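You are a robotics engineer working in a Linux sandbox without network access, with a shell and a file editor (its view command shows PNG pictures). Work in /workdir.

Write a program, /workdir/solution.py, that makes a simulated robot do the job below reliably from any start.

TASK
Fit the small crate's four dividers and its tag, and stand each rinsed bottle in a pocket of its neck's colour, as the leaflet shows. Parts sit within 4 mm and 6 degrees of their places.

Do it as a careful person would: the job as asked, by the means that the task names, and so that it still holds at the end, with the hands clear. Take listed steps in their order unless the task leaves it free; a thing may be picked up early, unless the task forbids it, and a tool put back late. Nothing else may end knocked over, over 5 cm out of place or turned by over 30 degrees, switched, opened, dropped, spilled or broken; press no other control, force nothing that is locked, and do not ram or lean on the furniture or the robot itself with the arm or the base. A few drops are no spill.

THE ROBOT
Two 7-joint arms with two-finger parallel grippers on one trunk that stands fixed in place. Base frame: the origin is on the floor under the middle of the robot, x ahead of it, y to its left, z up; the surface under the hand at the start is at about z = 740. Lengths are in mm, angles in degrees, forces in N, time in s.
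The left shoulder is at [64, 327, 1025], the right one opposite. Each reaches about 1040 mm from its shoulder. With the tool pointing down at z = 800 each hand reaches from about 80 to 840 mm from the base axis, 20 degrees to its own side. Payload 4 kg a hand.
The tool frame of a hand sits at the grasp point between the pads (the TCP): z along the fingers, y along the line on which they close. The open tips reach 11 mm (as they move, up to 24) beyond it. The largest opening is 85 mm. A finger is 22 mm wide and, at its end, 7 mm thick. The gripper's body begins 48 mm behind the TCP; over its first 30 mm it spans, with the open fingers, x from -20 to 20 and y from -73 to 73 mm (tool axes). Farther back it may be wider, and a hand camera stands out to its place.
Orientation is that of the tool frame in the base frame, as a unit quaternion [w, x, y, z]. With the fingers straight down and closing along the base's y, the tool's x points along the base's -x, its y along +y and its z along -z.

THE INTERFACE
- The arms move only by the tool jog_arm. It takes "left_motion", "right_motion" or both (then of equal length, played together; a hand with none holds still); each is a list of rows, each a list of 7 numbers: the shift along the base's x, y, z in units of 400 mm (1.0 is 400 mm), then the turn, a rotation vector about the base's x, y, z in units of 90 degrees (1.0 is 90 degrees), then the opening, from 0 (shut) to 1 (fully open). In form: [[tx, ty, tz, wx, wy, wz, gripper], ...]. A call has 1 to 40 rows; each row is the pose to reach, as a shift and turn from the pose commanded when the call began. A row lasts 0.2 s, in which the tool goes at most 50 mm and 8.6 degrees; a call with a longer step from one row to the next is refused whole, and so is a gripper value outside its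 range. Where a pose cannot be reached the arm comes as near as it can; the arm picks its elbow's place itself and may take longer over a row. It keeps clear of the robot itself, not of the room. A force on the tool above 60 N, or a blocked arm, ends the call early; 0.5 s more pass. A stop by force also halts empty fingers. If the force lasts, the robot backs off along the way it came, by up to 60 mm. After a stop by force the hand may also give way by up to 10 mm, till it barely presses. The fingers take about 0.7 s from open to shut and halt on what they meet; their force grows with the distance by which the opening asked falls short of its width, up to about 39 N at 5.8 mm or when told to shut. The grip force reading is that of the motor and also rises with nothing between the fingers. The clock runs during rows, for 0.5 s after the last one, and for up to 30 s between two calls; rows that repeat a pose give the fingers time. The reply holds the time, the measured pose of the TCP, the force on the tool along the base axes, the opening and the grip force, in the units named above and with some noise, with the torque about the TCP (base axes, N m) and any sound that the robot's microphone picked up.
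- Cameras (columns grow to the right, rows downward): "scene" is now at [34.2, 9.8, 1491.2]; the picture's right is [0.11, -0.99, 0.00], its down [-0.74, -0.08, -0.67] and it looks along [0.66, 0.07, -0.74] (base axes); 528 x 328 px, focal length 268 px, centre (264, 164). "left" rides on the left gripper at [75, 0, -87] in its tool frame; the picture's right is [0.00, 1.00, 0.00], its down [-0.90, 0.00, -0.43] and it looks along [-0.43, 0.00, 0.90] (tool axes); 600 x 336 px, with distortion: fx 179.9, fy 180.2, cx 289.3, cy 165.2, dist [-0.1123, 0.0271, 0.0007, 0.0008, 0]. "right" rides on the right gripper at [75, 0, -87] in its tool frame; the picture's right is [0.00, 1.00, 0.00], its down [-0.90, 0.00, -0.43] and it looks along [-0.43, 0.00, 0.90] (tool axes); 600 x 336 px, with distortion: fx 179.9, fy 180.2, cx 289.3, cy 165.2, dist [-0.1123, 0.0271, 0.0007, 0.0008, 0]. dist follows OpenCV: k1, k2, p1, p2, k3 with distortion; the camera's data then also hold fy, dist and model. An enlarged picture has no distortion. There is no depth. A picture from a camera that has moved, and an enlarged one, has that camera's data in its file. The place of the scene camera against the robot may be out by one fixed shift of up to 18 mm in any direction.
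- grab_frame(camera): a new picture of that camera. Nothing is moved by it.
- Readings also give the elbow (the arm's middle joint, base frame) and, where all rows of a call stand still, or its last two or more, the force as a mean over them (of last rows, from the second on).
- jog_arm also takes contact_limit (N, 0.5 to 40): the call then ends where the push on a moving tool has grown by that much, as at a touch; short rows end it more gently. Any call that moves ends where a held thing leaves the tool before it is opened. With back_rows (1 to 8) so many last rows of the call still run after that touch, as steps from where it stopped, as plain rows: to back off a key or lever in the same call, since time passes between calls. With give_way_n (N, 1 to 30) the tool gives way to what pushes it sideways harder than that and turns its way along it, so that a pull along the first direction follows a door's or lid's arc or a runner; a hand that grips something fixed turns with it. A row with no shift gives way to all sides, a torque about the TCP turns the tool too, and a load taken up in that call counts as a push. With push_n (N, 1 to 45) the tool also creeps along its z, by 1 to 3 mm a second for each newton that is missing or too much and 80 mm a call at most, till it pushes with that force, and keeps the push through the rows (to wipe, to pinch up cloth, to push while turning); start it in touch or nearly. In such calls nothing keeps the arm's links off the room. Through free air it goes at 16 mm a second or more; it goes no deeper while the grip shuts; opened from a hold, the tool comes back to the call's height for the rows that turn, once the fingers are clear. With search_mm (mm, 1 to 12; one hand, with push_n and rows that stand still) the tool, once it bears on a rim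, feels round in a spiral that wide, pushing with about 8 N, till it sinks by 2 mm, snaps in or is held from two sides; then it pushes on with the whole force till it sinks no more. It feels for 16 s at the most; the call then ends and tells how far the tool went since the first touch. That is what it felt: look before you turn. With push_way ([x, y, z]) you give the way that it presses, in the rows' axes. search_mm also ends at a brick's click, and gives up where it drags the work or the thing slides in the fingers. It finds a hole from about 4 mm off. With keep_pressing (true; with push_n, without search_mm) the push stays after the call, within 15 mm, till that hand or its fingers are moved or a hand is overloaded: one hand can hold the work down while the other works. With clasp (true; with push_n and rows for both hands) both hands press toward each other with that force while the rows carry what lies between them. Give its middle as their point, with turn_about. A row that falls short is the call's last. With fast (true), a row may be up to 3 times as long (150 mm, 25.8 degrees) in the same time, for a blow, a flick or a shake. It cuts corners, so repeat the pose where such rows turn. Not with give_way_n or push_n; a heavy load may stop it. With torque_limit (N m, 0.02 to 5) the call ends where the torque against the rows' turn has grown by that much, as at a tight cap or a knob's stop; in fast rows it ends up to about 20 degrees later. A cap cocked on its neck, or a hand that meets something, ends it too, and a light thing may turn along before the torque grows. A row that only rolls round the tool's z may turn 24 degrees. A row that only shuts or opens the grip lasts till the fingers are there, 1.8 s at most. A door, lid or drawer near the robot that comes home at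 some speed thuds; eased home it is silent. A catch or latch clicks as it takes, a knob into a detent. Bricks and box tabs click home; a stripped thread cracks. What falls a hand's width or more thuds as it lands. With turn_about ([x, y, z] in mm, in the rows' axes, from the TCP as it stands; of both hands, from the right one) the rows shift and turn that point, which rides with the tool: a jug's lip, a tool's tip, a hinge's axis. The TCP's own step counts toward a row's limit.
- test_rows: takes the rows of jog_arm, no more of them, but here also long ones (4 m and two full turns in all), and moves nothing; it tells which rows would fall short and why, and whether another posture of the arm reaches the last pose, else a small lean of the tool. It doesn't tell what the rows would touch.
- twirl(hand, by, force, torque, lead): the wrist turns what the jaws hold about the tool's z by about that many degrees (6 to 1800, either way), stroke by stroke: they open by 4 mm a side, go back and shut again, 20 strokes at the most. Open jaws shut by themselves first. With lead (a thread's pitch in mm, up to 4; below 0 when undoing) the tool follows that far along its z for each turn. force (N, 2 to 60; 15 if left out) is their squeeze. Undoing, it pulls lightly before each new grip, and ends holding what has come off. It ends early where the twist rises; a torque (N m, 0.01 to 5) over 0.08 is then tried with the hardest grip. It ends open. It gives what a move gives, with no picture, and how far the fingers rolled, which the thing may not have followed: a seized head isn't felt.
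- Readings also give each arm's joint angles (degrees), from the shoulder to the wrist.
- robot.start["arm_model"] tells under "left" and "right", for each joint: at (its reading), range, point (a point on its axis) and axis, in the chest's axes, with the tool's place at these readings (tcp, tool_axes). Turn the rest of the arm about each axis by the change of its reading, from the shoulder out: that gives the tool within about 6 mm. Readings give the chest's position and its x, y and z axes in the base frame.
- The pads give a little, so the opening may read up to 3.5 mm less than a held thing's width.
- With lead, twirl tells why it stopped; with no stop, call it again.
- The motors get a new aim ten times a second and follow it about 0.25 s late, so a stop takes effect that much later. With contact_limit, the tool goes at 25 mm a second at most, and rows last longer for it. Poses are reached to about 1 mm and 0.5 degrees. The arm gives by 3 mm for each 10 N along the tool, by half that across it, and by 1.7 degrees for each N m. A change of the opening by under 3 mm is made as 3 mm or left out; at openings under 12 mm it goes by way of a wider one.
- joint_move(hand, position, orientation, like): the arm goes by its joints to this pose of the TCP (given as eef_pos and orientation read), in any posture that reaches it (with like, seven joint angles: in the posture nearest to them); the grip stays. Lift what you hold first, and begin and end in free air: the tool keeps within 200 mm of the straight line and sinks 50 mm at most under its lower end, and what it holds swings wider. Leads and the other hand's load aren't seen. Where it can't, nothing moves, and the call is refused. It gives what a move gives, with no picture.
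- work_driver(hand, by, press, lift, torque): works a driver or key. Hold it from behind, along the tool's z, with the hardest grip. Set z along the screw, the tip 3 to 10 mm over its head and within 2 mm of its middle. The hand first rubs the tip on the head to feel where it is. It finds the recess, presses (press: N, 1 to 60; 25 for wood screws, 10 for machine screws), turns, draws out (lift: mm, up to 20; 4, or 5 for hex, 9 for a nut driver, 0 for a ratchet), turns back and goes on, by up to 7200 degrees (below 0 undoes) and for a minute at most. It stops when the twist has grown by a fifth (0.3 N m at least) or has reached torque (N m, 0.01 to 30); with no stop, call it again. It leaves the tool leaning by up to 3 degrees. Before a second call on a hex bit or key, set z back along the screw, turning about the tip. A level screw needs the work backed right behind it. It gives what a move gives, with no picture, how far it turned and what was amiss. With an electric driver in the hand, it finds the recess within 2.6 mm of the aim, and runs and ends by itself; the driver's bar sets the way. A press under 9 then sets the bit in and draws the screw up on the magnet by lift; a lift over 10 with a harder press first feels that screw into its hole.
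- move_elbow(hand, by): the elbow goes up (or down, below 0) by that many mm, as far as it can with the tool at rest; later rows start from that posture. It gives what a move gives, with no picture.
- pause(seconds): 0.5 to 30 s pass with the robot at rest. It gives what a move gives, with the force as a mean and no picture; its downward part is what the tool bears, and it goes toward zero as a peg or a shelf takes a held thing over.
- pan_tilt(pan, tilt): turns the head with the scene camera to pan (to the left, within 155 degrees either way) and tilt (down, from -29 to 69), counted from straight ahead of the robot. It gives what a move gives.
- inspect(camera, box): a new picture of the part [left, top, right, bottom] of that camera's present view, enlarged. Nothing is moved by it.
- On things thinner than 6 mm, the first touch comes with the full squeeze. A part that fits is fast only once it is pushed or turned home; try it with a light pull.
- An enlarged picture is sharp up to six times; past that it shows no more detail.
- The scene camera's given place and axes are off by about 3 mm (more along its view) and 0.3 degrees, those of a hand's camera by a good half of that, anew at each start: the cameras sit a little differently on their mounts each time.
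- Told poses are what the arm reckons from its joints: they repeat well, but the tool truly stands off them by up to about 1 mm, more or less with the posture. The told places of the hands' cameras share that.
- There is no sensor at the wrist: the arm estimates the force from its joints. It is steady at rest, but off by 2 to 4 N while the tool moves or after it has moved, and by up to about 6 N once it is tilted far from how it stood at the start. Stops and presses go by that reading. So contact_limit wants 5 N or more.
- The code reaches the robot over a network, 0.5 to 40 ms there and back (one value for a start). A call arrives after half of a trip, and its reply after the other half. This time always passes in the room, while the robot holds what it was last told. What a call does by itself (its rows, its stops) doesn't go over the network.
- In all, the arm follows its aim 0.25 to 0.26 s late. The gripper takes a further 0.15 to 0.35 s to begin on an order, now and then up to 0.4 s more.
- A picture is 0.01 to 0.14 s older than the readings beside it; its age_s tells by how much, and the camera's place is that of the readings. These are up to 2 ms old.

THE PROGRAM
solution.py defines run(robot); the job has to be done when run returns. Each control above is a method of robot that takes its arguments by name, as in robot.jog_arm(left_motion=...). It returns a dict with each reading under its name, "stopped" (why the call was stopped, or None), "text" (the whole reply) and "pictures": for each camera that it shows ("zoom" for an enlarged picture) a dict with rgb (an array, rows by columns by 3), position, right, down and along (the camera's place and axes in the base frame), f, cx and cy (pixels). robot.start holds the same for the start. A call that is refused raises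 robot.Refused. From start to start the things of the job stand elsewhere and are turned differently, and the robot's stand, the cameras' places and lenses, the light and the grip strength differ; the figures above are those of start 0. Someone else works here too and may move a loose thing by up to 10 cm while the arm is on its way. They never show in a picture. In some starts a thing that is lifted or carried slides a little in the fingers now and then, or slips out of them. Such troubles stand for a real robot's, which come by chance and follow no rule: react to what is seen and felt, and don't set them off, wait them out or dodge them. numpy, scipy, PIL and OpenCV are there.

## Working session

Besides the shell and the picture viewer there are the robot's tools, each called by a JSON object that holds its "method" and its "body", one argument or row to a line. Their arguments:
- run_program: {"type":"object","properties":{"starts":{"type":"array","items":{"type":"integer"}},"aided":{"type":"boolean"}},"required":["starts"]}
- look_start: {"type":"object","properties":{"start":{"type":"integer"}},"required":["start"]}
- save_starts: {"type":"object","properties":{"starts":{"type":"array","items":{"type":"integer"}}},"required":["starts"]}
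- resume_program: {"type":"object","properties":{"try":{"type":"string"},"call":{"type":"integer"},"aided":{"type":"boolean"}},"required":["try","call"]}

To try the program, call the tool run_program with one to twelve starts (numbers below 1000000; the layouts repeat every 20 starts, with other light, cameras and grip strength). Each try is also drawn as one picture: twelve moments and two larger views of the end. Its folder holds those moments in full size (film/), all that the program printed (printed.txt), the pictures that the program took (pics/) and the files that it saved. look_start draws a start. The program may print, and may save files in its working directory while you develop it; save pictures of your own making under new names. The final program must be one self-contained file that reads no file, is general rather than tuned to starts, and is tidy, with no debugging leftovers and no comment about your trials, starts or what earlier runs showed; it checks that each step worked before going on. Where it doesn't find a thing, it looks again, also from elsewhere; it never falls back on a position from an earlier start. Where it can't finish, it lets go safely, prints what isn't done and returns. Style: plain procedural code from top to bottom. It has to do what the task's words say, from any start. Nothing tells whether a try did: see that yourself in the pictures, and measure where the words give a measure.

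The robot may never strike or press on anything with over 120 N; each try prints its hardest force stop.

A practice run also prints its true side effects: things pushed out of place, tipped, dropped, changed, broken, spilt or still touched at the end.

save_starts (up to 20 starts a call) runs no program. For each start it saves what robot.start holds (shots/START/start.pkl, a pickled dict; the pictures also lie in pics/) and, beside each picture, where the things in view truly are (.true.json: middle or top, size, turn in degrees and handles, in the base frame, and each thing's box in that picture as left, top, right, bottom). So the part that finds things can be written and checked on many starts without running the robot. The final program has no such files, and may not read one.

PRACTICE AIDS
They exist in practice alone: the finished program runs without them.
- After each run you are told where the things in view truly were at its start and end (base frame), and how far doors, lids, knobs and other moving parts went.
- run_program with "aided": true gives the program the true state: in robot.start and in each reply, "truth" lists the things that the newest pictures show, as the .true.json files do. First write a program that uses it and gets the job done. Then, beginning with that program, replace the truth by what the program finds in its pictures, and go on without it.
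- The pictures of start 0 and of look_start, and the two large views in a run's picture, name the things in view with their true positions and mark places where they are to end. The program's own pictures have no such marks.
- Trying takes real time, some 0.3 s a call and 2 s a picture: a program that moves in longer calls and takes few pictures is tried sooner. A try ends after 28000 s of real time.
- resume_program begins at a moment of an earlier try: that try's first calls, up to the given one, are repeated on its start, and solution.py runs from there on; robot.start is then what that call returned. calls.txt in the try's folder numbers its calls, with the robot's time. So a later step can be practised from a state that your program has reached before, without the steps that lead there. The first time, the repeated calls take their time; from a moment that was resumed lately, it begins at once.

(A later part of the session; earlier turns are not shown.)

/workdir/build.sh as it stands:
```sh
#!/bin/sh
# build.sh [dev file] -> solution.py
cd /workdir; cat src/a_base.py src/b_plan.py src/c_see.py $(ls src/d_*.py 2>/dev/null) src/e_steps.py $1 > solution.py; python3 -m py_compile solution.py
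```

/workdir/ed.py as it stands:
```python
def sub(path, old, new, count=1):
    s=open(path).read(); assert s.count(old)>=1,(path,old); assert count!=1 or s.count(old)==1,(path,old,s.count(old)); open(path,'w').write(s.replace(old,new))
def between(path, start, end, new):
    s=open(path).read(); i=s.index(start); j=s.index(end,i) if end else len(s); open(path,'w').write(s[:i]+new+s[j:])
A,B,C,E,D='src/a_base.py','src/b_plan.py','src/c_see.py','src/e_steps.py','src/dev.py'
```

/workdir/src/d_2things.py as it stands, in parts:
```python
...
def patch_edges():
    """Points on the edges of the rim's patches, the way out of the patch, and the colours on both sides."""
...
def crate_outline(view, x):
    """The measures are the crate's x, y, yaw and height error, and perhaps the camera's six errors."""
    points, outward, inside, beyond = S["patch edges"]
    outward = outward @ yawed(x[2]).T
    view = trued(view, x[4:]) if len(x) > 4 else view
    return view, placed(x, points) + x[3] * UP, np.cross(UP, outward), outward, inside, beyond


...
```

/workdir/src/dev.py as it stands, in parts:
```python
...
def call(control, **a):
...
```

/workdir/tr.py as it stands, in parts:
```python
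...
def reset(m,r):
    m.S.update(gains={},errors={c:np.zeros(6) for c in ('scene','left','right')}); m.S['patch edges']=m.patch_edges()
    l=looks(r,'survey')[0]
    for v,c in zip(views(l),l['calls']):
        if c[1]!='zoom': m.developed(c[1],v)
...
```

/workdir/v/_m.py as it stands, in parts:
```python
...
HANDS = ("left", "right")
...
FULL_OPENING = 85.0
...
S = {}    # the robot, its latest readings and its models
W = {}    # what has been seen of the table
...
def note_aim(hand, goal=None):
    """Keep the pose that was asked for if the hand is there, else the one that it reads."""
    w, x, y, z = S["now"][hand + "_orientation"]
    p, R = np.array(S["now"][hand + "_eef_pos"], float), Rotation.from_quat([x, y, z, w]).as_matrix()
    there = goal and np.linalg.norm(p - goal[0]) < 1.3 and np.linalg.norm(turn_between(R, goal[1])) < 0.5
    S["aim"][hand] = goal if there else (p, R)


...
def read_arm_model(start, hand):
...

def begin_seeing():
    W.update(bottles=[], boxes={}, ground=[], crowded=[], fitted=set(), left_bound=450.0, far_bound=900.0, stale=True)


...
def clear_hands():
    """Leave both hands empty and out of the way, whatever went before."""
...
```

View /workdir/v/pan_20_0.png

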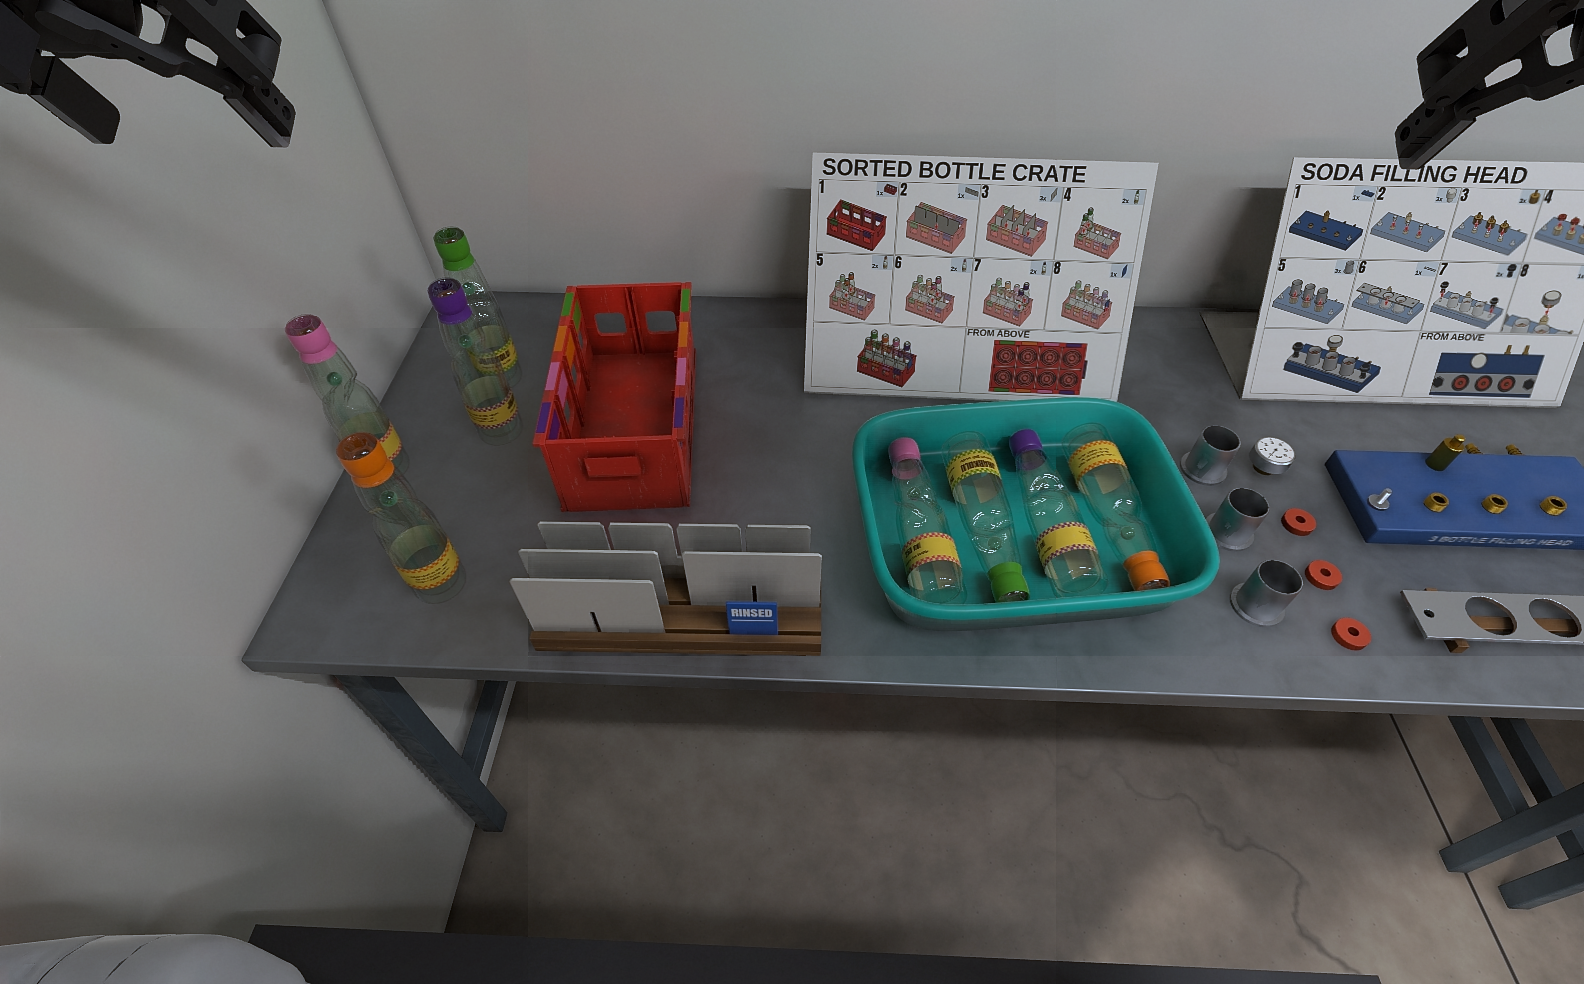

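```bash
cd /workdir && export OMP_NUM_THREADS=1 && cp src/dev.py src/dev_old.py.txt && python3 - <<'E'
from ed import *
sub(C,'''def begin_seeing():
    W.update(''','''def begin_seeing():
    S.update(gains={}, errors={camera: np.zeros(6) for camera in ("scene", *HANDS)}, patch_edges=patch_edges())
    W.update(''')
sub('src/d_2things.py','S["patch edges"]','S["patch_edges"]')
sub('tr.py',"m.S['patch edges']","m.S['patch_edges']")
E
cat > src/probe2.py <<'E'

import pickle
def run(robot):
    S.update(robot=robot, now=robot.start, load=dict.fromkeys(HANDS), grip=dict.fromkeys(HANDS, FULL_OPENING),
             arm={hand: read_arm_model(robot.start, hand) for hand in HANDS}, aim={})
    for hand in HANDS:
        note_aim(hand)
    begin_seeing()
    clear_hands()
    call("pan_tilt", pan=2.0, tilt=50.0)
    call("pause", seconds=0.5)
    views, calls, truth = [], [], {}
    def shot(name, r):
        v = r["pictures"][name]; views.append({k: x for k, x in v.items() if k != "rgb"}); calls.append((0, name))
        if name != "zoom":
            for t in r["truth"]: truth[(t["name"], tuple(t["centre"]))] = t
        return v
    h, w = shot("scene", call("grab_frame", camera="scene"))["rgb"].shape[:2]
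    for row, col in itertools.product(range(3), range(3)):
        shot("zoom", call("inspect", camera="scene", box=[col * w / 3, row * h / 3, (col + 1) * w / 3, (row + 1) * h / 3]))
    for hand in HANDS:
        shot(hand, call("grab_frame", camera=hand))
        shot("zoom", call("inspect", camera=hand, box=[150, 0, 450, 168]))
    pickle.dump([dict(kind="survey", views=views, calls=calls, truth=list(truth.values()), start_truth=robot.start.get("truth"))], open("looks.pkl", "wb"))
E
./build.sh src/probe2.py
```

```text
(no output)
```

{"method": "run_program", "body": {
  "starts": [100,101,102,103,104,105,106,107,108,109,110,111],
  "aided": true
}}

```text
start 100: the program ran to its end; ended at 19 s after 18 calls; force stops 0; side effects: none; picture: runs/011_start100/film.png
truly, at the start (base frame, mm): small crate middle [759.0, 244.0, 800.0], turned -175.0 degrees; long divider middle [510.0, 144.0, 803.0], turned -89.0 degrees; short divider middle [475.0, 224.0, 803.0], turned -89.0 degrees; short divider middle [478.0, 64.0, 803.0], turned -89.0 degrees; short divider middle [441.0, 223.0, 803.0], turned -89.0 degrees; crate tag middle [444.0, 63.0, 785.0], turned -89.0 degrees; green-necked bottle middle [599.0, -194.0, 772.0], turned 98.0 degrees; green-necked bottle middle [847.0, 445.0, 854.0], turned -62.0 degrees; orange-necked bottle middle [620.0, -344.0, 772.0], turned -82.0 degrees; orange-necked bottle middle [507.0, 419.0, 854.0], turned 63.0 degrees; pink-necked bottle middle [597.0, -117.0, 772.0], turned 98.0 degrees; pink-necked bottle middle [675.0, 543.0, 854.0], turned -168.0 degrees; purple-necked bottle middle [618.0, -268.0, 772.0], turned 98.0 degrees; purple-necked bottle middle [745.0, 417.0, 854.0], turned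 20.0 degrees; small tub middle [608.0, -231.0, 775.0], turned -82.0 degrees; divider rack middle [476.0, 144.0, 753.0], turned -89.0 degrees
truly, at the end (base frame, mm): small crate middle [759.0, 244.0, 800.0], turned -175.0 degrees; long divider middle [510.0, 144.0, 803.0], turned -89.0 degrees; short divider middle [475.0, 224.0, 803.0], turned -89.0 degrees; short divider middle [478.0, 64.0, 803.0], turned -89.0 degrees; short divider middle [441.0, 223.0, 803.0], turned -89.0 degrees; crate tag middle [444.0, 63.0, 785.0], turned -89.0 degrees; green-necked bottle middle [599.0, -194.0, 772.0], turned 98.0 degrees; green-necked bottle middle [847.0, 445.0, 854.0], turned -62.0 degrees; orange-necked bottle middle [620.0, -344.0, 772.0], turned -82.0 degrees; orange-necked bottle middle [507.0, 419.0, 854.0], turned 63.0 degrees; pink-necked bottle middle [597.0, -117.0, 772.0], turned 98.0 degrees; pink-necked bottle middle [675.0, 543.0, 854.0], turned -168.0 degrees; purple-necked bottle middle [618.0, -268.0, 772.0], turned 98.0 degrees; purple-necked bottle middle [745.0, 417.0, 854.0], turned 20.0 degrees

start 101: the program ran to its end; ended at 19 s after 18 calls; force stops 0; side effects: none; picture: runs/011_start101/film.png
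truly, at the start (base frame, mm): small crate middle [639.0, 139.0, 800.0], turned 0.0 degrees; long divider middle [438.0, 137.0, 803.0], turned -94.0 degrees; short divider middle [409.0, 219.0, 803.0], turned -94.0 degrees; short divider middle [399.0, 59.0, 803.0], turned -94.0 degrees; short divider middle [375.0, 221.0, 803.0], turned -94.0 degrees; crate tag middle [365.0, 61.0, 785.0], turned -94.0 degrees; green-necked bottle middle [530.0, -215.0, 772.0], turned 87.0 degrees; green-necked bottle middle [461.0, 354.0, 854.0], turned 79.0 degrees; orange-necked bottle middle [521.0, -366.0, 772.0], turned -93.0 degrees; orange-necked bottle middle [356.0, 345.0, 854.0], turned 171.0 degrees; pink-necked bottle middle [542.0, -139.0, 772.0], turned 87.0 degrees; pink-necked bottle middle [577.0, 305.0, 854.0], turned 96.0 degrees; purple-necked bottle middle [533.0, -291.0, 772.0], turned 87.0 degrees; purple-necked bottle middle [371.0, 453.0, 854.0], turned -125.0 degrees; small tub middle [531.0, -253.0, 775.0], turned -93.0 degrees; divider rack middle [404.0, 139.0, 753.0], turned -94.0 degrees
truly, at the end (base frame, mm): small crate middle [639.0, 139.0, 800.0], turned 0.0 degrees; long divider middle [438.0, 137.0, 803.0], turned -94.0 degrees; short divider middle [409.0, 219.0, 803.0], turned -94.0 degrees; short divider middle [399.0, 59.0, 803.0], turned -94.0 degrees; short divider middle [375.0, 221.0, 803.0], turned -94.0 degrees; crate tag middle [365.0, 61.0, 785.0], turned -94.0 degrees; green-necked bottle middle [530.0, -215.0, 772.0], turned 87.0 degrees; green-necked bottle middle [461.0, 354.0, 854.0], turned 79.0 degrees; orange-necked bottle middle [521.0, -366.0, 772.0], turned -93.0 degrees; orange-necked bottle middle [356.0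, 345.0, 854.0], turned 171.0 degrees; pink-necked bottle middle [542.0, -139.0, 772.0], turned 87.0 degrees; pink-necked bottle middle [577.0, 305.0, 854.0], turned 96.0 degrees; purple-necked bottle middle [533.0, -291.0, 772.0], turned 87.0 degrees; purple-necked bottle middle [371.0, 453.0, 854.0], turned -125.0 degrees
truly, parts that move: marble slides from 0 (shut) to 53 (open) mm: -0 at the start, -0 to -0 on the way, -0 at the end

start 102: the program ran to its end; ended at 19 s after 19 calls; force stops 0; side effects: none; picture: runs/011_start102/film.png
truly, at the start (base frame, mm): small crate middle [595.0, 151.0, 800.0], turned -92.0 degrees; long divider middle [430.0, 95.0, 803.0], turned -101.0 degrees; short divider middle [412.0, 180.0, 803.0], turned -101.0 degrees; short divider middle [381.0, 23.0, 803.0], turned -101.0 degrees; short divider middle [378.0, 186.0, 803.0], turned -101.0 degrees; crate tag middle [347.0, 29.0, 785.0], turned -101.0 degrees; green-necked bottle middle [564.0, -252.0, 772.0], turned 87.0 degrees; green-necked bottle middle [424.0, 366.0, 854.0], turned 123.0 degrees; orange-necked bottle middle [558.0, -403.0, 772.0], turned -93.0 degrees; orange-necked bottle middle [590.0, 477.0, 854.0], turned -168.0 degrees; pink-necked bottle middle [576.0, -176.0, 772.0], turned 87.0 degrees; pink-necked bottle middle [553.0, 354.0, 854.0], turned -106.0 degrees; purple-necked bottle middle [569.0, -328.0, 772.0], turned 87.0 degrees; purple-necked bottle middle [459.0, 470.0, 854.0], turned -68.0 degrees; small tub middle [567.0, -290.0, 775.0], turned -93.0 degrees; divider rack middle [396.0, 101.0, 753.0], turned -101.0 degrees
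truly, at the end (base frame, mm): small crate middle [595.0, 151.0, 800.0], turned -92.0 degrees; long divider middle [430.0, 95.0, 803.0], turned -101.0 degrees; short divider middle [412.0, 180.0, 803.0], turned -101.0 degrees; short divider middle [381.0, 23.0, 803.0], turned -101.0 degrees; short divider middle [378.0, 186.0, 803.0], turned -101.0 degrees; crate tag middle [347.0, 29.0, 785.0], turned -101.0 degrees; green-necked bottle middle [564.0, -252.0, 772.0], turned 87.0 degrees; green-necked bottle middle [424.0, 366.0, 854.0], turned 123.0 degrees; orange-necked bottle middle [558.0, -403.0, 772.0], turned -93.0 degrees; orange-necked bottle middle [590.0, 477.0, 854.0], turned -168.0 degrees; pink-necked bottle middle [576.0, -176.0, 772.0], turned 87.0 degrees; pink-necked bottle middle [553.0, 354.0, 854.0], turned -106.0 degrees; purple-necked bottle middle [569.0, -328.0, 772.0], turned 87.0 degrees; purple-necked bottle middle [459.0, 470.0, 854.0], turned -68.0 degrees

start 103: the program ran to its end; ended at 21 s after 19 calls; force stops 0; side effects: none; picture: runs/011_start103/film.png
truly, at the start (base frame, mm): small crate middle [778.0, 255.0, 800.0], turned -87.0 degrees; long divider middle [567.0, 181.0, 803.0], turned -69.0 degrees; short divider middle [507.0, 244.0, 803.0], turned -69.0 degrees; short divider middle [564.0, 95.0, 803.0], turned -69.0 degrees; short divider middle [475.0, 232.0, 803.0], turned -69.0 degrees; crate tag middle [532.0, 83.0, 785.0], turned -69.0 degrees; green-necked bottle middle [588.0, -172.0, 772.0], turned 98.0 degrees; green-necked bottle middle [641.0, 549.0, 854.0], turned 113.0 degrees; orange-necked bottle middle [610.0, -322.0, 772.0], turned -82.0 degrees; orange-necked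 bottle middle [612.0, 385.0, 854.0], turned 149.0 degrees; pink-necked bottle middle [585.0, -96.0, 772.0], turned 98.0 degrees; pink-necked bottle middle [738.0, 480.0, 854.0], turned 174.0 degrees; purple-necked bottle middle [607.0, -246.0, 772.0], turned 98.0 degrees; purple-necked bottle middle [520.0, 393.0, 854.0], turned 68.0 degrees; divider rack middle [535.0, 169.0, 753.0], turned -69.0 degrees; small tub middle [598.0, -209.0, 775.0], turned -82.0 degrees
truly, at the end (base frame, mm): small crate middle [778.0, 255.0, 800.0], turned -87.0 degrees; long divider middle [567.0, 181.0, 803.0], turned -69.0 degrees; short divider middle [507.0, 244.0, 803.0], turned -69.0 degrees; short divider middle [564.0, 95.0, 803.0], turned -69.0 degrees; short divider middle [475.0, 232.0, 803.0], turned -69.0 degrees; crate tag middle [532.0, 83.0, 785.0], turned -69.0 degrees; green-necked bottle middle [588.0, -172.0, 772.0], turned 98.0 degrees; green-necked bottle middle [641.0, 549.0, 854.0], turned 113.0 degrees; orange-necked bottle middle [610.0, -322.0, 772.0], turned -82.0 degrees; orange-necked bottle middle [612.0, 385.0, 854.0], turned 149.0 degrees; pink-necked bottle middle [585.0, -96.0, 772.0], turned 98.0 degrees; pink-necked bottle middle [738.0, 480.0, 854.0], turned 174.0 degrees; purple-necked bottle middle [607.0, -246.0, 772.0], turned 98.0 degrees; purple-necked bottle middle [520.0, 393.0, 854.0], turned 68.0 degrees

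start 104: the program ran to its end; ended at 19 s after 18 calls; force stops 0; side effects: none; picture: runs/011_start104/film.png
truly, at the start (base frame, mm): small crate middle [528.0, 128.0, 800.0], turned -90.0 degrees; long divider middle [411.0, 159.0, 803.0], turned -88.0 degrees; short divider middle [373.0, 237.0, 803.0], turned -88.0 degrees; short divider middle [380.0, 77.0, 803.0], turned -88.0 degrees; short divider middle [339.0, 236.0, 803.0], turned -88.0 degrees; crate tag middle [346.0, 76.0, 785.0], turned -88.0 degrees; green-necked bottle middle [458.0, -219.0, 772.0], turned 91.0 degrees; green-necked bottle middle [465.0, 379.0, 854.0], turned -164.0 degrees; orange-necked bottle middle [461.0, -371.0, 772.0], turned -89.0 degrees; orange-necked bottle middle [648.0, 339.0, 854.0], turned -2.0 degrees; pink-necked bottle middle [465.0, -143.0, 772.0], turned 91.0 degrees; pink-necked bottle middle [598.0, 467.0, 854.0], turned 132.0 degrees; purple-necked bottle middle [468.0, -295.0, 772.0], turned 91.0 degrees; purple-necked bottle middle [307.0, 382.0, 854.0], turned -97.0 degrees; small tub middle [463.0, -257.0, 775.0], turned -89.0 degrees; divider rack middle [377.0, 157.0, 753.0], turned -88.0 degrees
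truly, at the end (base frame, mm): small crate middle [528.0, 128.0, 800.0], turned -90.0 degrees; long divider middle [411.0, 159.0, 803.0], turned -88.0 degrees; short divider middle [373.0, 237.0, 803.0], turned -88.0 degrees; short divider middle [380.0, 77.0, 803.0], turned -88.0 degrees; short divider middle [339.0, 236.0, 803.0], turned -88.0 degrees; crate tag middle [346.0, 76.0, 785.0], turned -88.0 degrees; green-necked bottle middle [458.0, -219.0, 772.0], turned 91.0 degrees; green-necked bottle middle [465.0, 379.0, 854.0], turned -164.0 degrees; orange-necked bottle middle [461.0, -371.0, 772.0], turned -89.0 degrees; orange-necked bottle middle [648.0, 339.0, 854.0], turned -2.0 degrees; pink-necked bottle middle [465.0, -143.0, 772.0], turned 91.0 degrees; pink-necked bottle middle [598.0, 467.0, 854.0], turned 132.0 degrees; purple-necked bottle middle [468.0, -295.0, 772.0], turned 91.0 degrees; purple-necked bottle middle [307.0, 382.0, 854.0], turned -97.0 degrees
truly, parts that move: marble slides from 0 (shut) to 53 (open) mm: -0 at the start, -0 to -0 on the way, -0 at the end

start 105: the program ran to its end; ended at 21 s after 20 calls; force stops 0; side effects: none; picture: runs/011_start105/film.png
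truly, at the start (base frame, mm): small crate middle [520.0, 120.0, 800.0], turned -100.0 degrees; long divider middle [378.0, 125.0, 803.0], turned -90.0 degrees; short divider middle [344.0, 205.0, 803.0], turned -90.0 degrees; short divider middle [344.0, 45.0, 803.0], turned -90.0 degrees; short divider middle [310.0, 205.0, 803.0], turned -90.0 degrees; crate tag middle [310.0, 45.0, 785.0], turned -90.0 degrees; green-necked bottle middle [454.0, -220.0, 772.0], turned 94.0 degrees; green-necked bottle middle [678.0, 265.0, 854.0], turned -84.0 degrees; orange-necked bottle middle [466.0, -371.0, 772.0], turned -86.0 degrees; orange-necked bottle middle [352.0, 365.0, 854.0], turned -14.0 degrees; pink-necked bottle middle [456.0, -143.0, 772.0], turned 94.0 degrees; pink-necked bottle middle [450.0, 383.0, 854.0], turned 6.0 degrees; purple-necked bottle middle [468.0, -295.0, 772.0], turned 94.0 degrees; purple-necked bottle middle [556.0, 507.0, 854.0], turned 142.0 degrees; small tub middle [461.0, -257.0, 775.0], turned -86.0 degrees; divider rack middle [344.0, 125.0, 753.0], turned -90.0 degrees
truly, at the end (base frame, mm): small crate middle [520.0, 120.0, 800.0], turned -100.0 degrees; long divider middle [378.0, 125.0, 803.0], turned -90.0 degrees; short divider middle [344.0, 205.0, 803.0], turned -90.0 degrees; short divider middle [344.0, 45.0, 803.0], turned -90.0 degrees; short divider middle [310.0, 205.0, 803.0], turned -90.0 degrees; crate tag middle [310.0, 45.0, 785.0], turned -90.0 degrees; green-necked bottle middle [454.0, -220.0, 772.0], turned 94.0 degrees; green-necked bottle middle [678.0, 265.0, 854.0], turned -84.0 degrees; orange-necked bottle middle [466.0, -371.0, 772.0], turned -86.0 degrees; orange-necked bottle middle [352.0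, 365.0, 854.0], turned -14.0 degrees; pink-necked bottle middle [456.0, -143.0, 772.0], turned 94.0 degrees; pink-necked bottle middle [450.0, 383.0, 854.0], turned 6.0 degrees; purple-necked bottle middle [468.0, -295.0, 772.0], turned 94.0 degrees; purple-necked bottle middle [556.0, 507.0, 854.0], turned 142.0 degrees
truly, parts that move: marble slides from 0 (shut) to 53 (open) mm: -0 at the start, -0 to -0 on the way, -0 at the end

start 106: the program ran to its end; ended at 20 s after 19 calls; force stops 0; side effects: none; picture: runs/011_start106/film.png
truly, at the start (base frame, mm): small crate middle [547.0, 58.0, 800.0], turned -87.0 degrees; long divider middle [420.0, 77.0, 803.0], turned -92.0 degrees; short divider middle [389.0, 158.0, 803.0], turned -92.0 degrees; short divider middle [384.0, -2.0, 803.0], turned -92.0 degrees; short divider middle [355.0, 159.0, 803.0], turned -92.0 degrees; crate tag middle [350.0, -1.0, 785.0], turned -92.0 degrees; green-necked bottle middle [500.0, -277.0, 772.0], turned 87.0 degrees; green-necked bottle middle [780.0, 279.0, 854.0], turned -21.0 degrees; orange-necked bottle middle [492.0, -429.0, 772.0], turned -93.0 degrees; orange-necked bottle middle [463.0, 424.0, 854.0], turned 42.0 degrees; pink-necked bottle middle [512.0, -201.0, 772.0], turned 87.0 degrees; pink-necked bottle middle [463.0, 316.0, 854.0], turned -39.0 degrees; purple-necked bottle middle [504.0, -353.0, 772.0], turned 87.0 degrees; purple-necked bottle middle [593.0, 297.0, 854.0], turned -77.0 degrees; divider rack middle [386.0, 78.0, 753.0], turned -92.0 degrees; small tub middle [502.0, -315.0, 775.0], turned -93.0 degrees
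truly, at the end (base frame, mm): small crate middle [547.0, 58.0, 800.0], turned -87.0 degrees; long divider middle [420.0, 77.0, 803.0], turned -92.0 degrees; short divider middle [389.0, 158.0, 803.0], turned -92.0 degrees; short divider middle [384.0, -2.0, 803.0], turned -92.0 degrees; short divider middle [355.0, 159.0, 803.0], turned -92.0 degrees; crate tag middle [350.0, -1.0, 785.0], turned -92.0 degrees; green-necked bottle middle [500.0, -277.0, 772.0], turned 87.0 degrees; green-necked bottle middle [780.0, 279.0, 854.0], turned -21.0 degrees; orange-necked bottle middle [492.0, -429.0, 772.0], turned -93.0 degrees; orange-necked bottle middle [463.0, 424.0, 854.0], turned 42.0 degrees; pink-necked bottle middle [512.0, -201.0, 772.0], turned 87.0 degrees; pink-necked bottle middle [463.0, 316.0, 854.0], turned -39.0 degrees; purple-necked bottle middle [504.0, -353.0, 772.0], turned 87.0 degrees; purple-necked bottle middle [593.0, 297.0, 854.0], turned -77.0 degrees
truly, parts that move: marble slides from 0 (shut) to 53 (open) mm: -0 at the start, -0 to -0 on the way, -0 at the end

start 107: the program ran to its end; ended at 19 s after 19 calls; force stops 0; side effects: none; picture: runs/011_start107/film.png
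truly, at the start (base frame, mm): small crate middle [489.0, 67.0, 800.0], turned -87.0 degrees; long divider middle [332.0, 67.0, 803.0], turned -89.0 degrees; short divider middle [296.0, 147.0, 803.0], turned -89.0 degrees; short divider middle [299.0, -13.0, 803.0], turned -89.0 degrees; short divider middle [262.0, 146.0, 803.0], turned -89.0 degrees; crate tag middle [265.0, -14.0, 785.0], turned -89.0 degrees; green-necked bottle middle [426.0, -266.0, 772.0], turned 97.0 degrees; green-necked bottle middle [390.0, 302.0, 854.0], turned -44.0 degrees; orange-necked bottle middle [444.0, -417.0, 772.0], turned -83.0 degrees; orange-necked bottle middle [273.0, 287.0, 854.0], turned -126.0 degrees; pink-necked bottle middle [424.0, -189.0, 772.0], turned 97.0 degrees; pink-necked bottle middle [573.0, 347.0, 854.0], turned -35.0 degrees; purple-necked bottle middle [443.0, -340.0, 772.0], turned 97.0 degrees; purple-necked bottle middle [273.0, 398.0, 854.0], turned -109.0 degrees; small tub middle [434.0, -303.0, 775.0], turned -83.0 degrees; divider rack middle [298.0, 67.0, 753.0], turned -89.0 degrees
truly, at the end (base frame, mm): small crate middle [489.0, 67.0, 800.0], turned -87.0 degrees; long divider middle [332.0, 67.0, 803.0], turned -89.0 degrees; short divider middle [296.0, 147.0, 803.0], turned -89.0 degrees; short divider middle [299.0, -13.0, 803.0], turned -89.0 degrees; short divider middle [262.0, 146.0, 803.0], turned -89.0 degrees; crate tag middle [265.0, -14.0, 785.0], turned -89.0 degrees; green-necked bottle middle [426.0, -266.0, 772.0], turned 97.0 degrees; green-necked bottle middle [390.0, 302.0, 854.0], turned -44.0 degrees; orange-necked bottle middle [444.0, -417.0, 772.0], turned -83.0 degrees; orange-necked bottle middle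 [273.0, 287.0, 854.0], turned -126.0 degrees; pink-necked bottle middle [424.0, -189.0, 772.0], turned 97.0 degrees; pink-necked bottle middle [573.0, 347.0, 854.0], turned -35.0 degrees; purple-necked bottle middle [443.0, -340.0, 772.0], turned 97.0 degrees; purple-necked bottle middle [273.0, 398.0, 854.0], turned -109.0 degrees

start 108: the program ran to its end; ended at 19 s after 19 calls; force stops 0; side effects: none; picture: runs/011_start108/film.png
truly, at the start (base frame, mm): small crate middle [604.0, 35.0, 800.0], turned -91.0 degrees; long divider middle [443.0, 55.0, 803.0], turned -102.0 degrees; short divider middle [427.0, 141.0, 803.0], turned -102.0 degrees; short divider middle [394.0, -16.0, 803.0], turned -102.0 degrees; short divider middle [393.0, 148.0, 803.0], turned -102.0 degrees; crate tag middle [360.0, -9.0, 785.0], turned -102.0 degrees; green-necked bottle middle [529.0, -292.0, 772.0], turned 92.0 degrees; green-necked bottle middle [691.0, 246.0, 854.0], turned -134.0 degrees; orange-necked bottle middle [535.0, -444.0, 772.0], turned -88.0 degrees; orange-necked bottle middle [383.0, 401.0, 854.0], turned 123.0 degrees; pink-necked bottle middle [535.0, -216.0, 772.0], turned 92.0 degrees; pink-necked bottle middle [725.0, 361.0, 854.0], turned -79.0 degrees; purple-necked bottle middle [540.0, -368.0, 772.0], turned 92.0 degrees; purple-necked bottle middle [494.0, 354.0, 854.0], turned 140.0 degrees; divider rack middle [410.0, 62.0, 753.0], turned -102.0 degrees; small tub middle [535.0, -330.0, 775.0], turned -88.0 degrees
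truly, at the end (base frame, mm): small crate middle [604.0, 35.0, 800.0], turned -91.0 degrees; long divider middle [443.0, 55.0, 803.0], turned -102.0 degrees; short divider middle [427.0, 141.0, 803.0], turned -102.0 degrees; short divider middle [394.0, -16.0, 803.0], turned -102.0 degrees; short divider middle [393.0, 148.0, 803.0], turned -102.0 degrees; crate tag middle [360.0, -9.0, 785.0], turned -102.0 degrees; green-necked bottle middle [529.0, -292.0, 772.0], turned 92.0 degrees; green-necked bottle middle [691.0, 246.0, 854.0], turned -134.0 degrees; orange-necked bottle middle [535.0, -444.0, 772.0], turned -88.0 degrees; orange-necked bottle middle [383.0, 401.0, 854.0], turned 123.0 degrees; pink-necked bottle middle [535.0, -216.0, 772.0], turned 92.0 degrees; pink-necked bottle middle [725.0, 361.0, 854.0], turned -79.0 degrees; purple-necked bottle middle [540.0, -368.0, 772.0], turned 92.0 degrees; purple-necked bottle middle [494.0, 354.0, 854.0], turned 140.0 degrees
truly, parts that move: marble slides from 0 (shut) to 53 (open) mm: -0 at the start, -0 to -0 on the way, -0 at the end

start 109: the program ran to its end; ended at 19 s after 18 calls; force stops 0; side effects: none; picture: runs/011_start109/film.png
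truly, at the start (base frame, mm): small crate middle [679.0, 171.0, 800.0], turned -90.0 degrees; long divider middle [528.0, 175.0, 803.0], turned -90.0 degrees; short divider middle [494.0, 255.0, 803.0], turned -90.0 degrees; short divider middle [494.0, 95.0, 803.0], turned -90.0 degrees; short divider middle [460.0, 255.0, 803.0], turned -90.0 degrees; crate tag middle [460.0, 95.0, 785.0], turned -90.0 degrees; green-necked bottle middle [588.0, -154.0, 772.0], turned 86.0 degrees; green-necked bottle middle [837.0, 277.0, 854.0], turned -86.0 degrees; orange-necked bottle middle [577.0, -305.0, 772.0], turned -94.0 degrees; orange-necked bottle middle [550.0, 463.0, 854.0], turned 0.0 degrees; pink-necked bottle middle [601.0, -79.0, 772.0], turned 86.0 degrees; pink-necked bottle middle [791.0, 499.0, 854.0], turned 126.0 degrees; purple-necked bottle middle [590.0, -230.0, 772.0], turned 86.0 degrees; purple-necked bottle middle [465.0, 442.0, 854.0], turned 170.0 degrees; divider rack middle [494.0, 175.0, 753.0], turned -90.0 degrees; small tub middle [589.0, -192.0, 775.0], turned -94.0 degrees
truly, at the end (base frame, mm): small crate middle [679.0, 171.0, 800.0], turned -90.0 degrees; long divider middle [528.0, 175.0, 803.0], turned -90.0 degrees; short divider middle [494.0, 255.0, 803.0], turned -90.0 degrees; short divider middle [494.0, 95.0, 803.0], turned -90.0 degrees; short divider middle [460.0, 255.0, 803.0], turned -90.0 degrees; crate tag middle [460.0, 95.0, 785.0], turned -90.0 degrees; green-necked bottle middle [588.0, -154.0, 772.0], turned 86.0 degrees; green-necked bottle middle [837.0, 277.0, 854.0], turned -86.0 degrees; orange-necked bottle middle [577.0, -305.0, 772.0], turned -94.0 degrees; orange-necked bottle middle [550.0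, 463.0, 854.0], turned 0.0 degrees; pink-necked bottle middle [601.0, -79.0, 772.0], turned 86.0 degrees; pink-necked bottle middle [791.0, 499.0, 854.0], turned 126.0 degrees; purple-necked bottle middle [590.0, -230.0, 772.0], turned 86.0 degrees; purple-necked bottle middle [465.0, 442.0, 854.0], turned 170.0 degrees

start 110: the program ran to its end; ended at 18 s after 18 calls; force stops 0; side effects: none; picture: runs/011_start110/film.png
truly, at the start (base frame, mm): small crate middle [658.0, 140.0, 800.0], turned -174.0 degrees; long divider middle [459.0, 105.0, 803.0], turned -90.0 degrees; short divider middle [425.0, 185.0, 803.0], turned -90.0 degrees; short divider middle [425.0, 25.0, 803.0], turned -90.0 degrees; short divider middle [391.0, 185.0, 803.0], turned -90.0 degrees; crate tag middle [391.0, 25.0, 785.0], turned -90.0 degrees; green-necked bottle middle [587.0, -249.0, 772.0], turned 92.0 degrees; green-necked bottle middle [519.0, 360.0, 854.0], turned 98.0 degrees; orange-necked bottle middle [592.0, -401.0, 772.0], turned -88.0 degrees; orange-necked bottle middle [401.0, 313.0, 854.0], turned -170.0 degrees; pink-necked bottle middle [593.0, -173.0, 772.0], turned 92.0 degrees; pink-necked bottle middle [755.0, 361.0, 854.0], turned -55.0 degrees; purple-necked bottle middle [598.0, -325.0, 772.0], turned 92.0 degrees; purple-necked bottle middle [620.0, 375.0, 854.0], turned -97.0 degrees; small tub middle [593.0, -287.0, 775.0], turned -88.0 degrees; divider rack middle [425.0, 105.0, 753.0], turned -90.0 degrees
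truly, at the end (base frame, mm): small crate middle [658.0, 140.0, 800.0], turned -174.0 degrees; long divider middle [459.0, 105.0, 803.0], turned -90.0 degrees; short divider middle [425.0, 185.0, 803.0], turned -90.0 degrees; short divider middle [425.0, 25.0, 803.0], turned -90.0 degrees; short divider middle [391.0, 185.0, 803.0], turned -90.0 degrees; crate tag middle [391.0, 25.0, 785.0], turned -90.0 degrees; green-necked bottle middle [587.0, -249.0, 772.0], turned 92.0 degrees; green-necked bottle middle [519.0, 360.0, 854.0], turned 98.0 degrees; orange-necked bottle middle [592.0, -401.0, 772.0], turned -88.0 degrees; orange-necked bottle middle [401.0, 313.0, 854.0], turned -170.0 degrees; pink-necked bottle middle [593.0, -173.0, 772.0], turned 92.0 degrees; pink-necked bottle middle [755.0, 361.0, 854.0], turned -55.0 degrees; purple-necked bottle middle [598.0, -325.0, 772.0], turned 92.0 degrees; purple-necked bottle middle [620.0, 375.0, 854.0], turned -97.0 degrees

start 111: the program ran to its end; ended at 19 s after 18 calls; force stops 0; side effects: none; picture: runs/011_start111/film.png
truly, at the start (base frame, mm): small crate middle [694.0, 102.0, 800.0], turned -84.0 degrees; long divider middle [553.0, 107.0, 803.0], turned -95.0 degrees; short divider middle [527.0, 190.0, 803.0], turned -95.0 degrees; short divider middle [511.0, 31.0, 803.0], turned -95.0 degrees; short divider middle [493.0, 193.0, 803.0], turned -95.0 degrees; crate tag middle [478.0, 34.0, 785.0], turned -95.0 degrees; green-necked bottle middle [633.0, -283.0, 772.0], turned 88.0 degrees; green-necked bottle middle [563.0, 355.0, 854.0], turned -8.0 degrees; orange-necked bottle middle [627.0, -435.0, 772.0], turned -92.0 degrees; orange-necked bottle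 middle [472.0, 362.0, 854.0], turned 109.0 degrees; pink-necked bottle middle [644.0, -208.0, 772.0], turned 88.0 degrees; pink-necked bottle middle [711.0, 321.0, 854.0], turned -30.0 degrees; purple-necked bottle middle [638.0, -360.0, 772.0], turned 88.0 degrees; purple-necked bottle middle [788.0, 434.0, 854.0], turned -25.0 degrees; small tub middle [636.0, -321.0, 775.0], turned -92.0 degrees; divider rack middle [519.0, 111.0, 753.0], turned -95.0 degrees
truly, at the end (base frame, mm): small crate middle [694.0, 102.0, 800.0], turned -84.0 degrees; long divider middle [553.0, 107.0, 803.0], turned -95.0 degrees; short divider middle [527.0, 190.0, 803.0], turned -95.0 degrees; short divider middle [511.0, 31.0, 803.0], turned -95.0 degrees; short divider middle [493.0, 193.0, 803.0], turned -95.0 degrees; crate tag middle [478.0, 34.0, 785.0], turned -95.0 degrees; green-necked bottle middle [633.0, -283.0, 772.0], turned 88.0 degrees; green-necked bottle middle [563.0, 355.0, 854.0], turned -8.0 degrees; orange-necked bottle middle [627.0, -435.0, 772.0], turned -92.0 degrees; orange-necked bottle middle [472.0, 362.0, 854.0], turned 109.0 degrees; pink-necked bottle middle [644.0, -208.0, 772.0], turned 88.0 degrees; pink-necked bottle middle [711.0, 321.0, 854.0], turned -30.0 degrees; purple-necked bottle middle [638.0, -360.0, 772.0], turned 88.0 degrees; purple-necked bottle middle [788.0, 434.0, 854.0], turned -25.0 degrees
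truly, parts that move: marble slides from 0 (shut) to 53 (open) mm: -0 at the start, -0 to -0 on the way, -0 at the end
```

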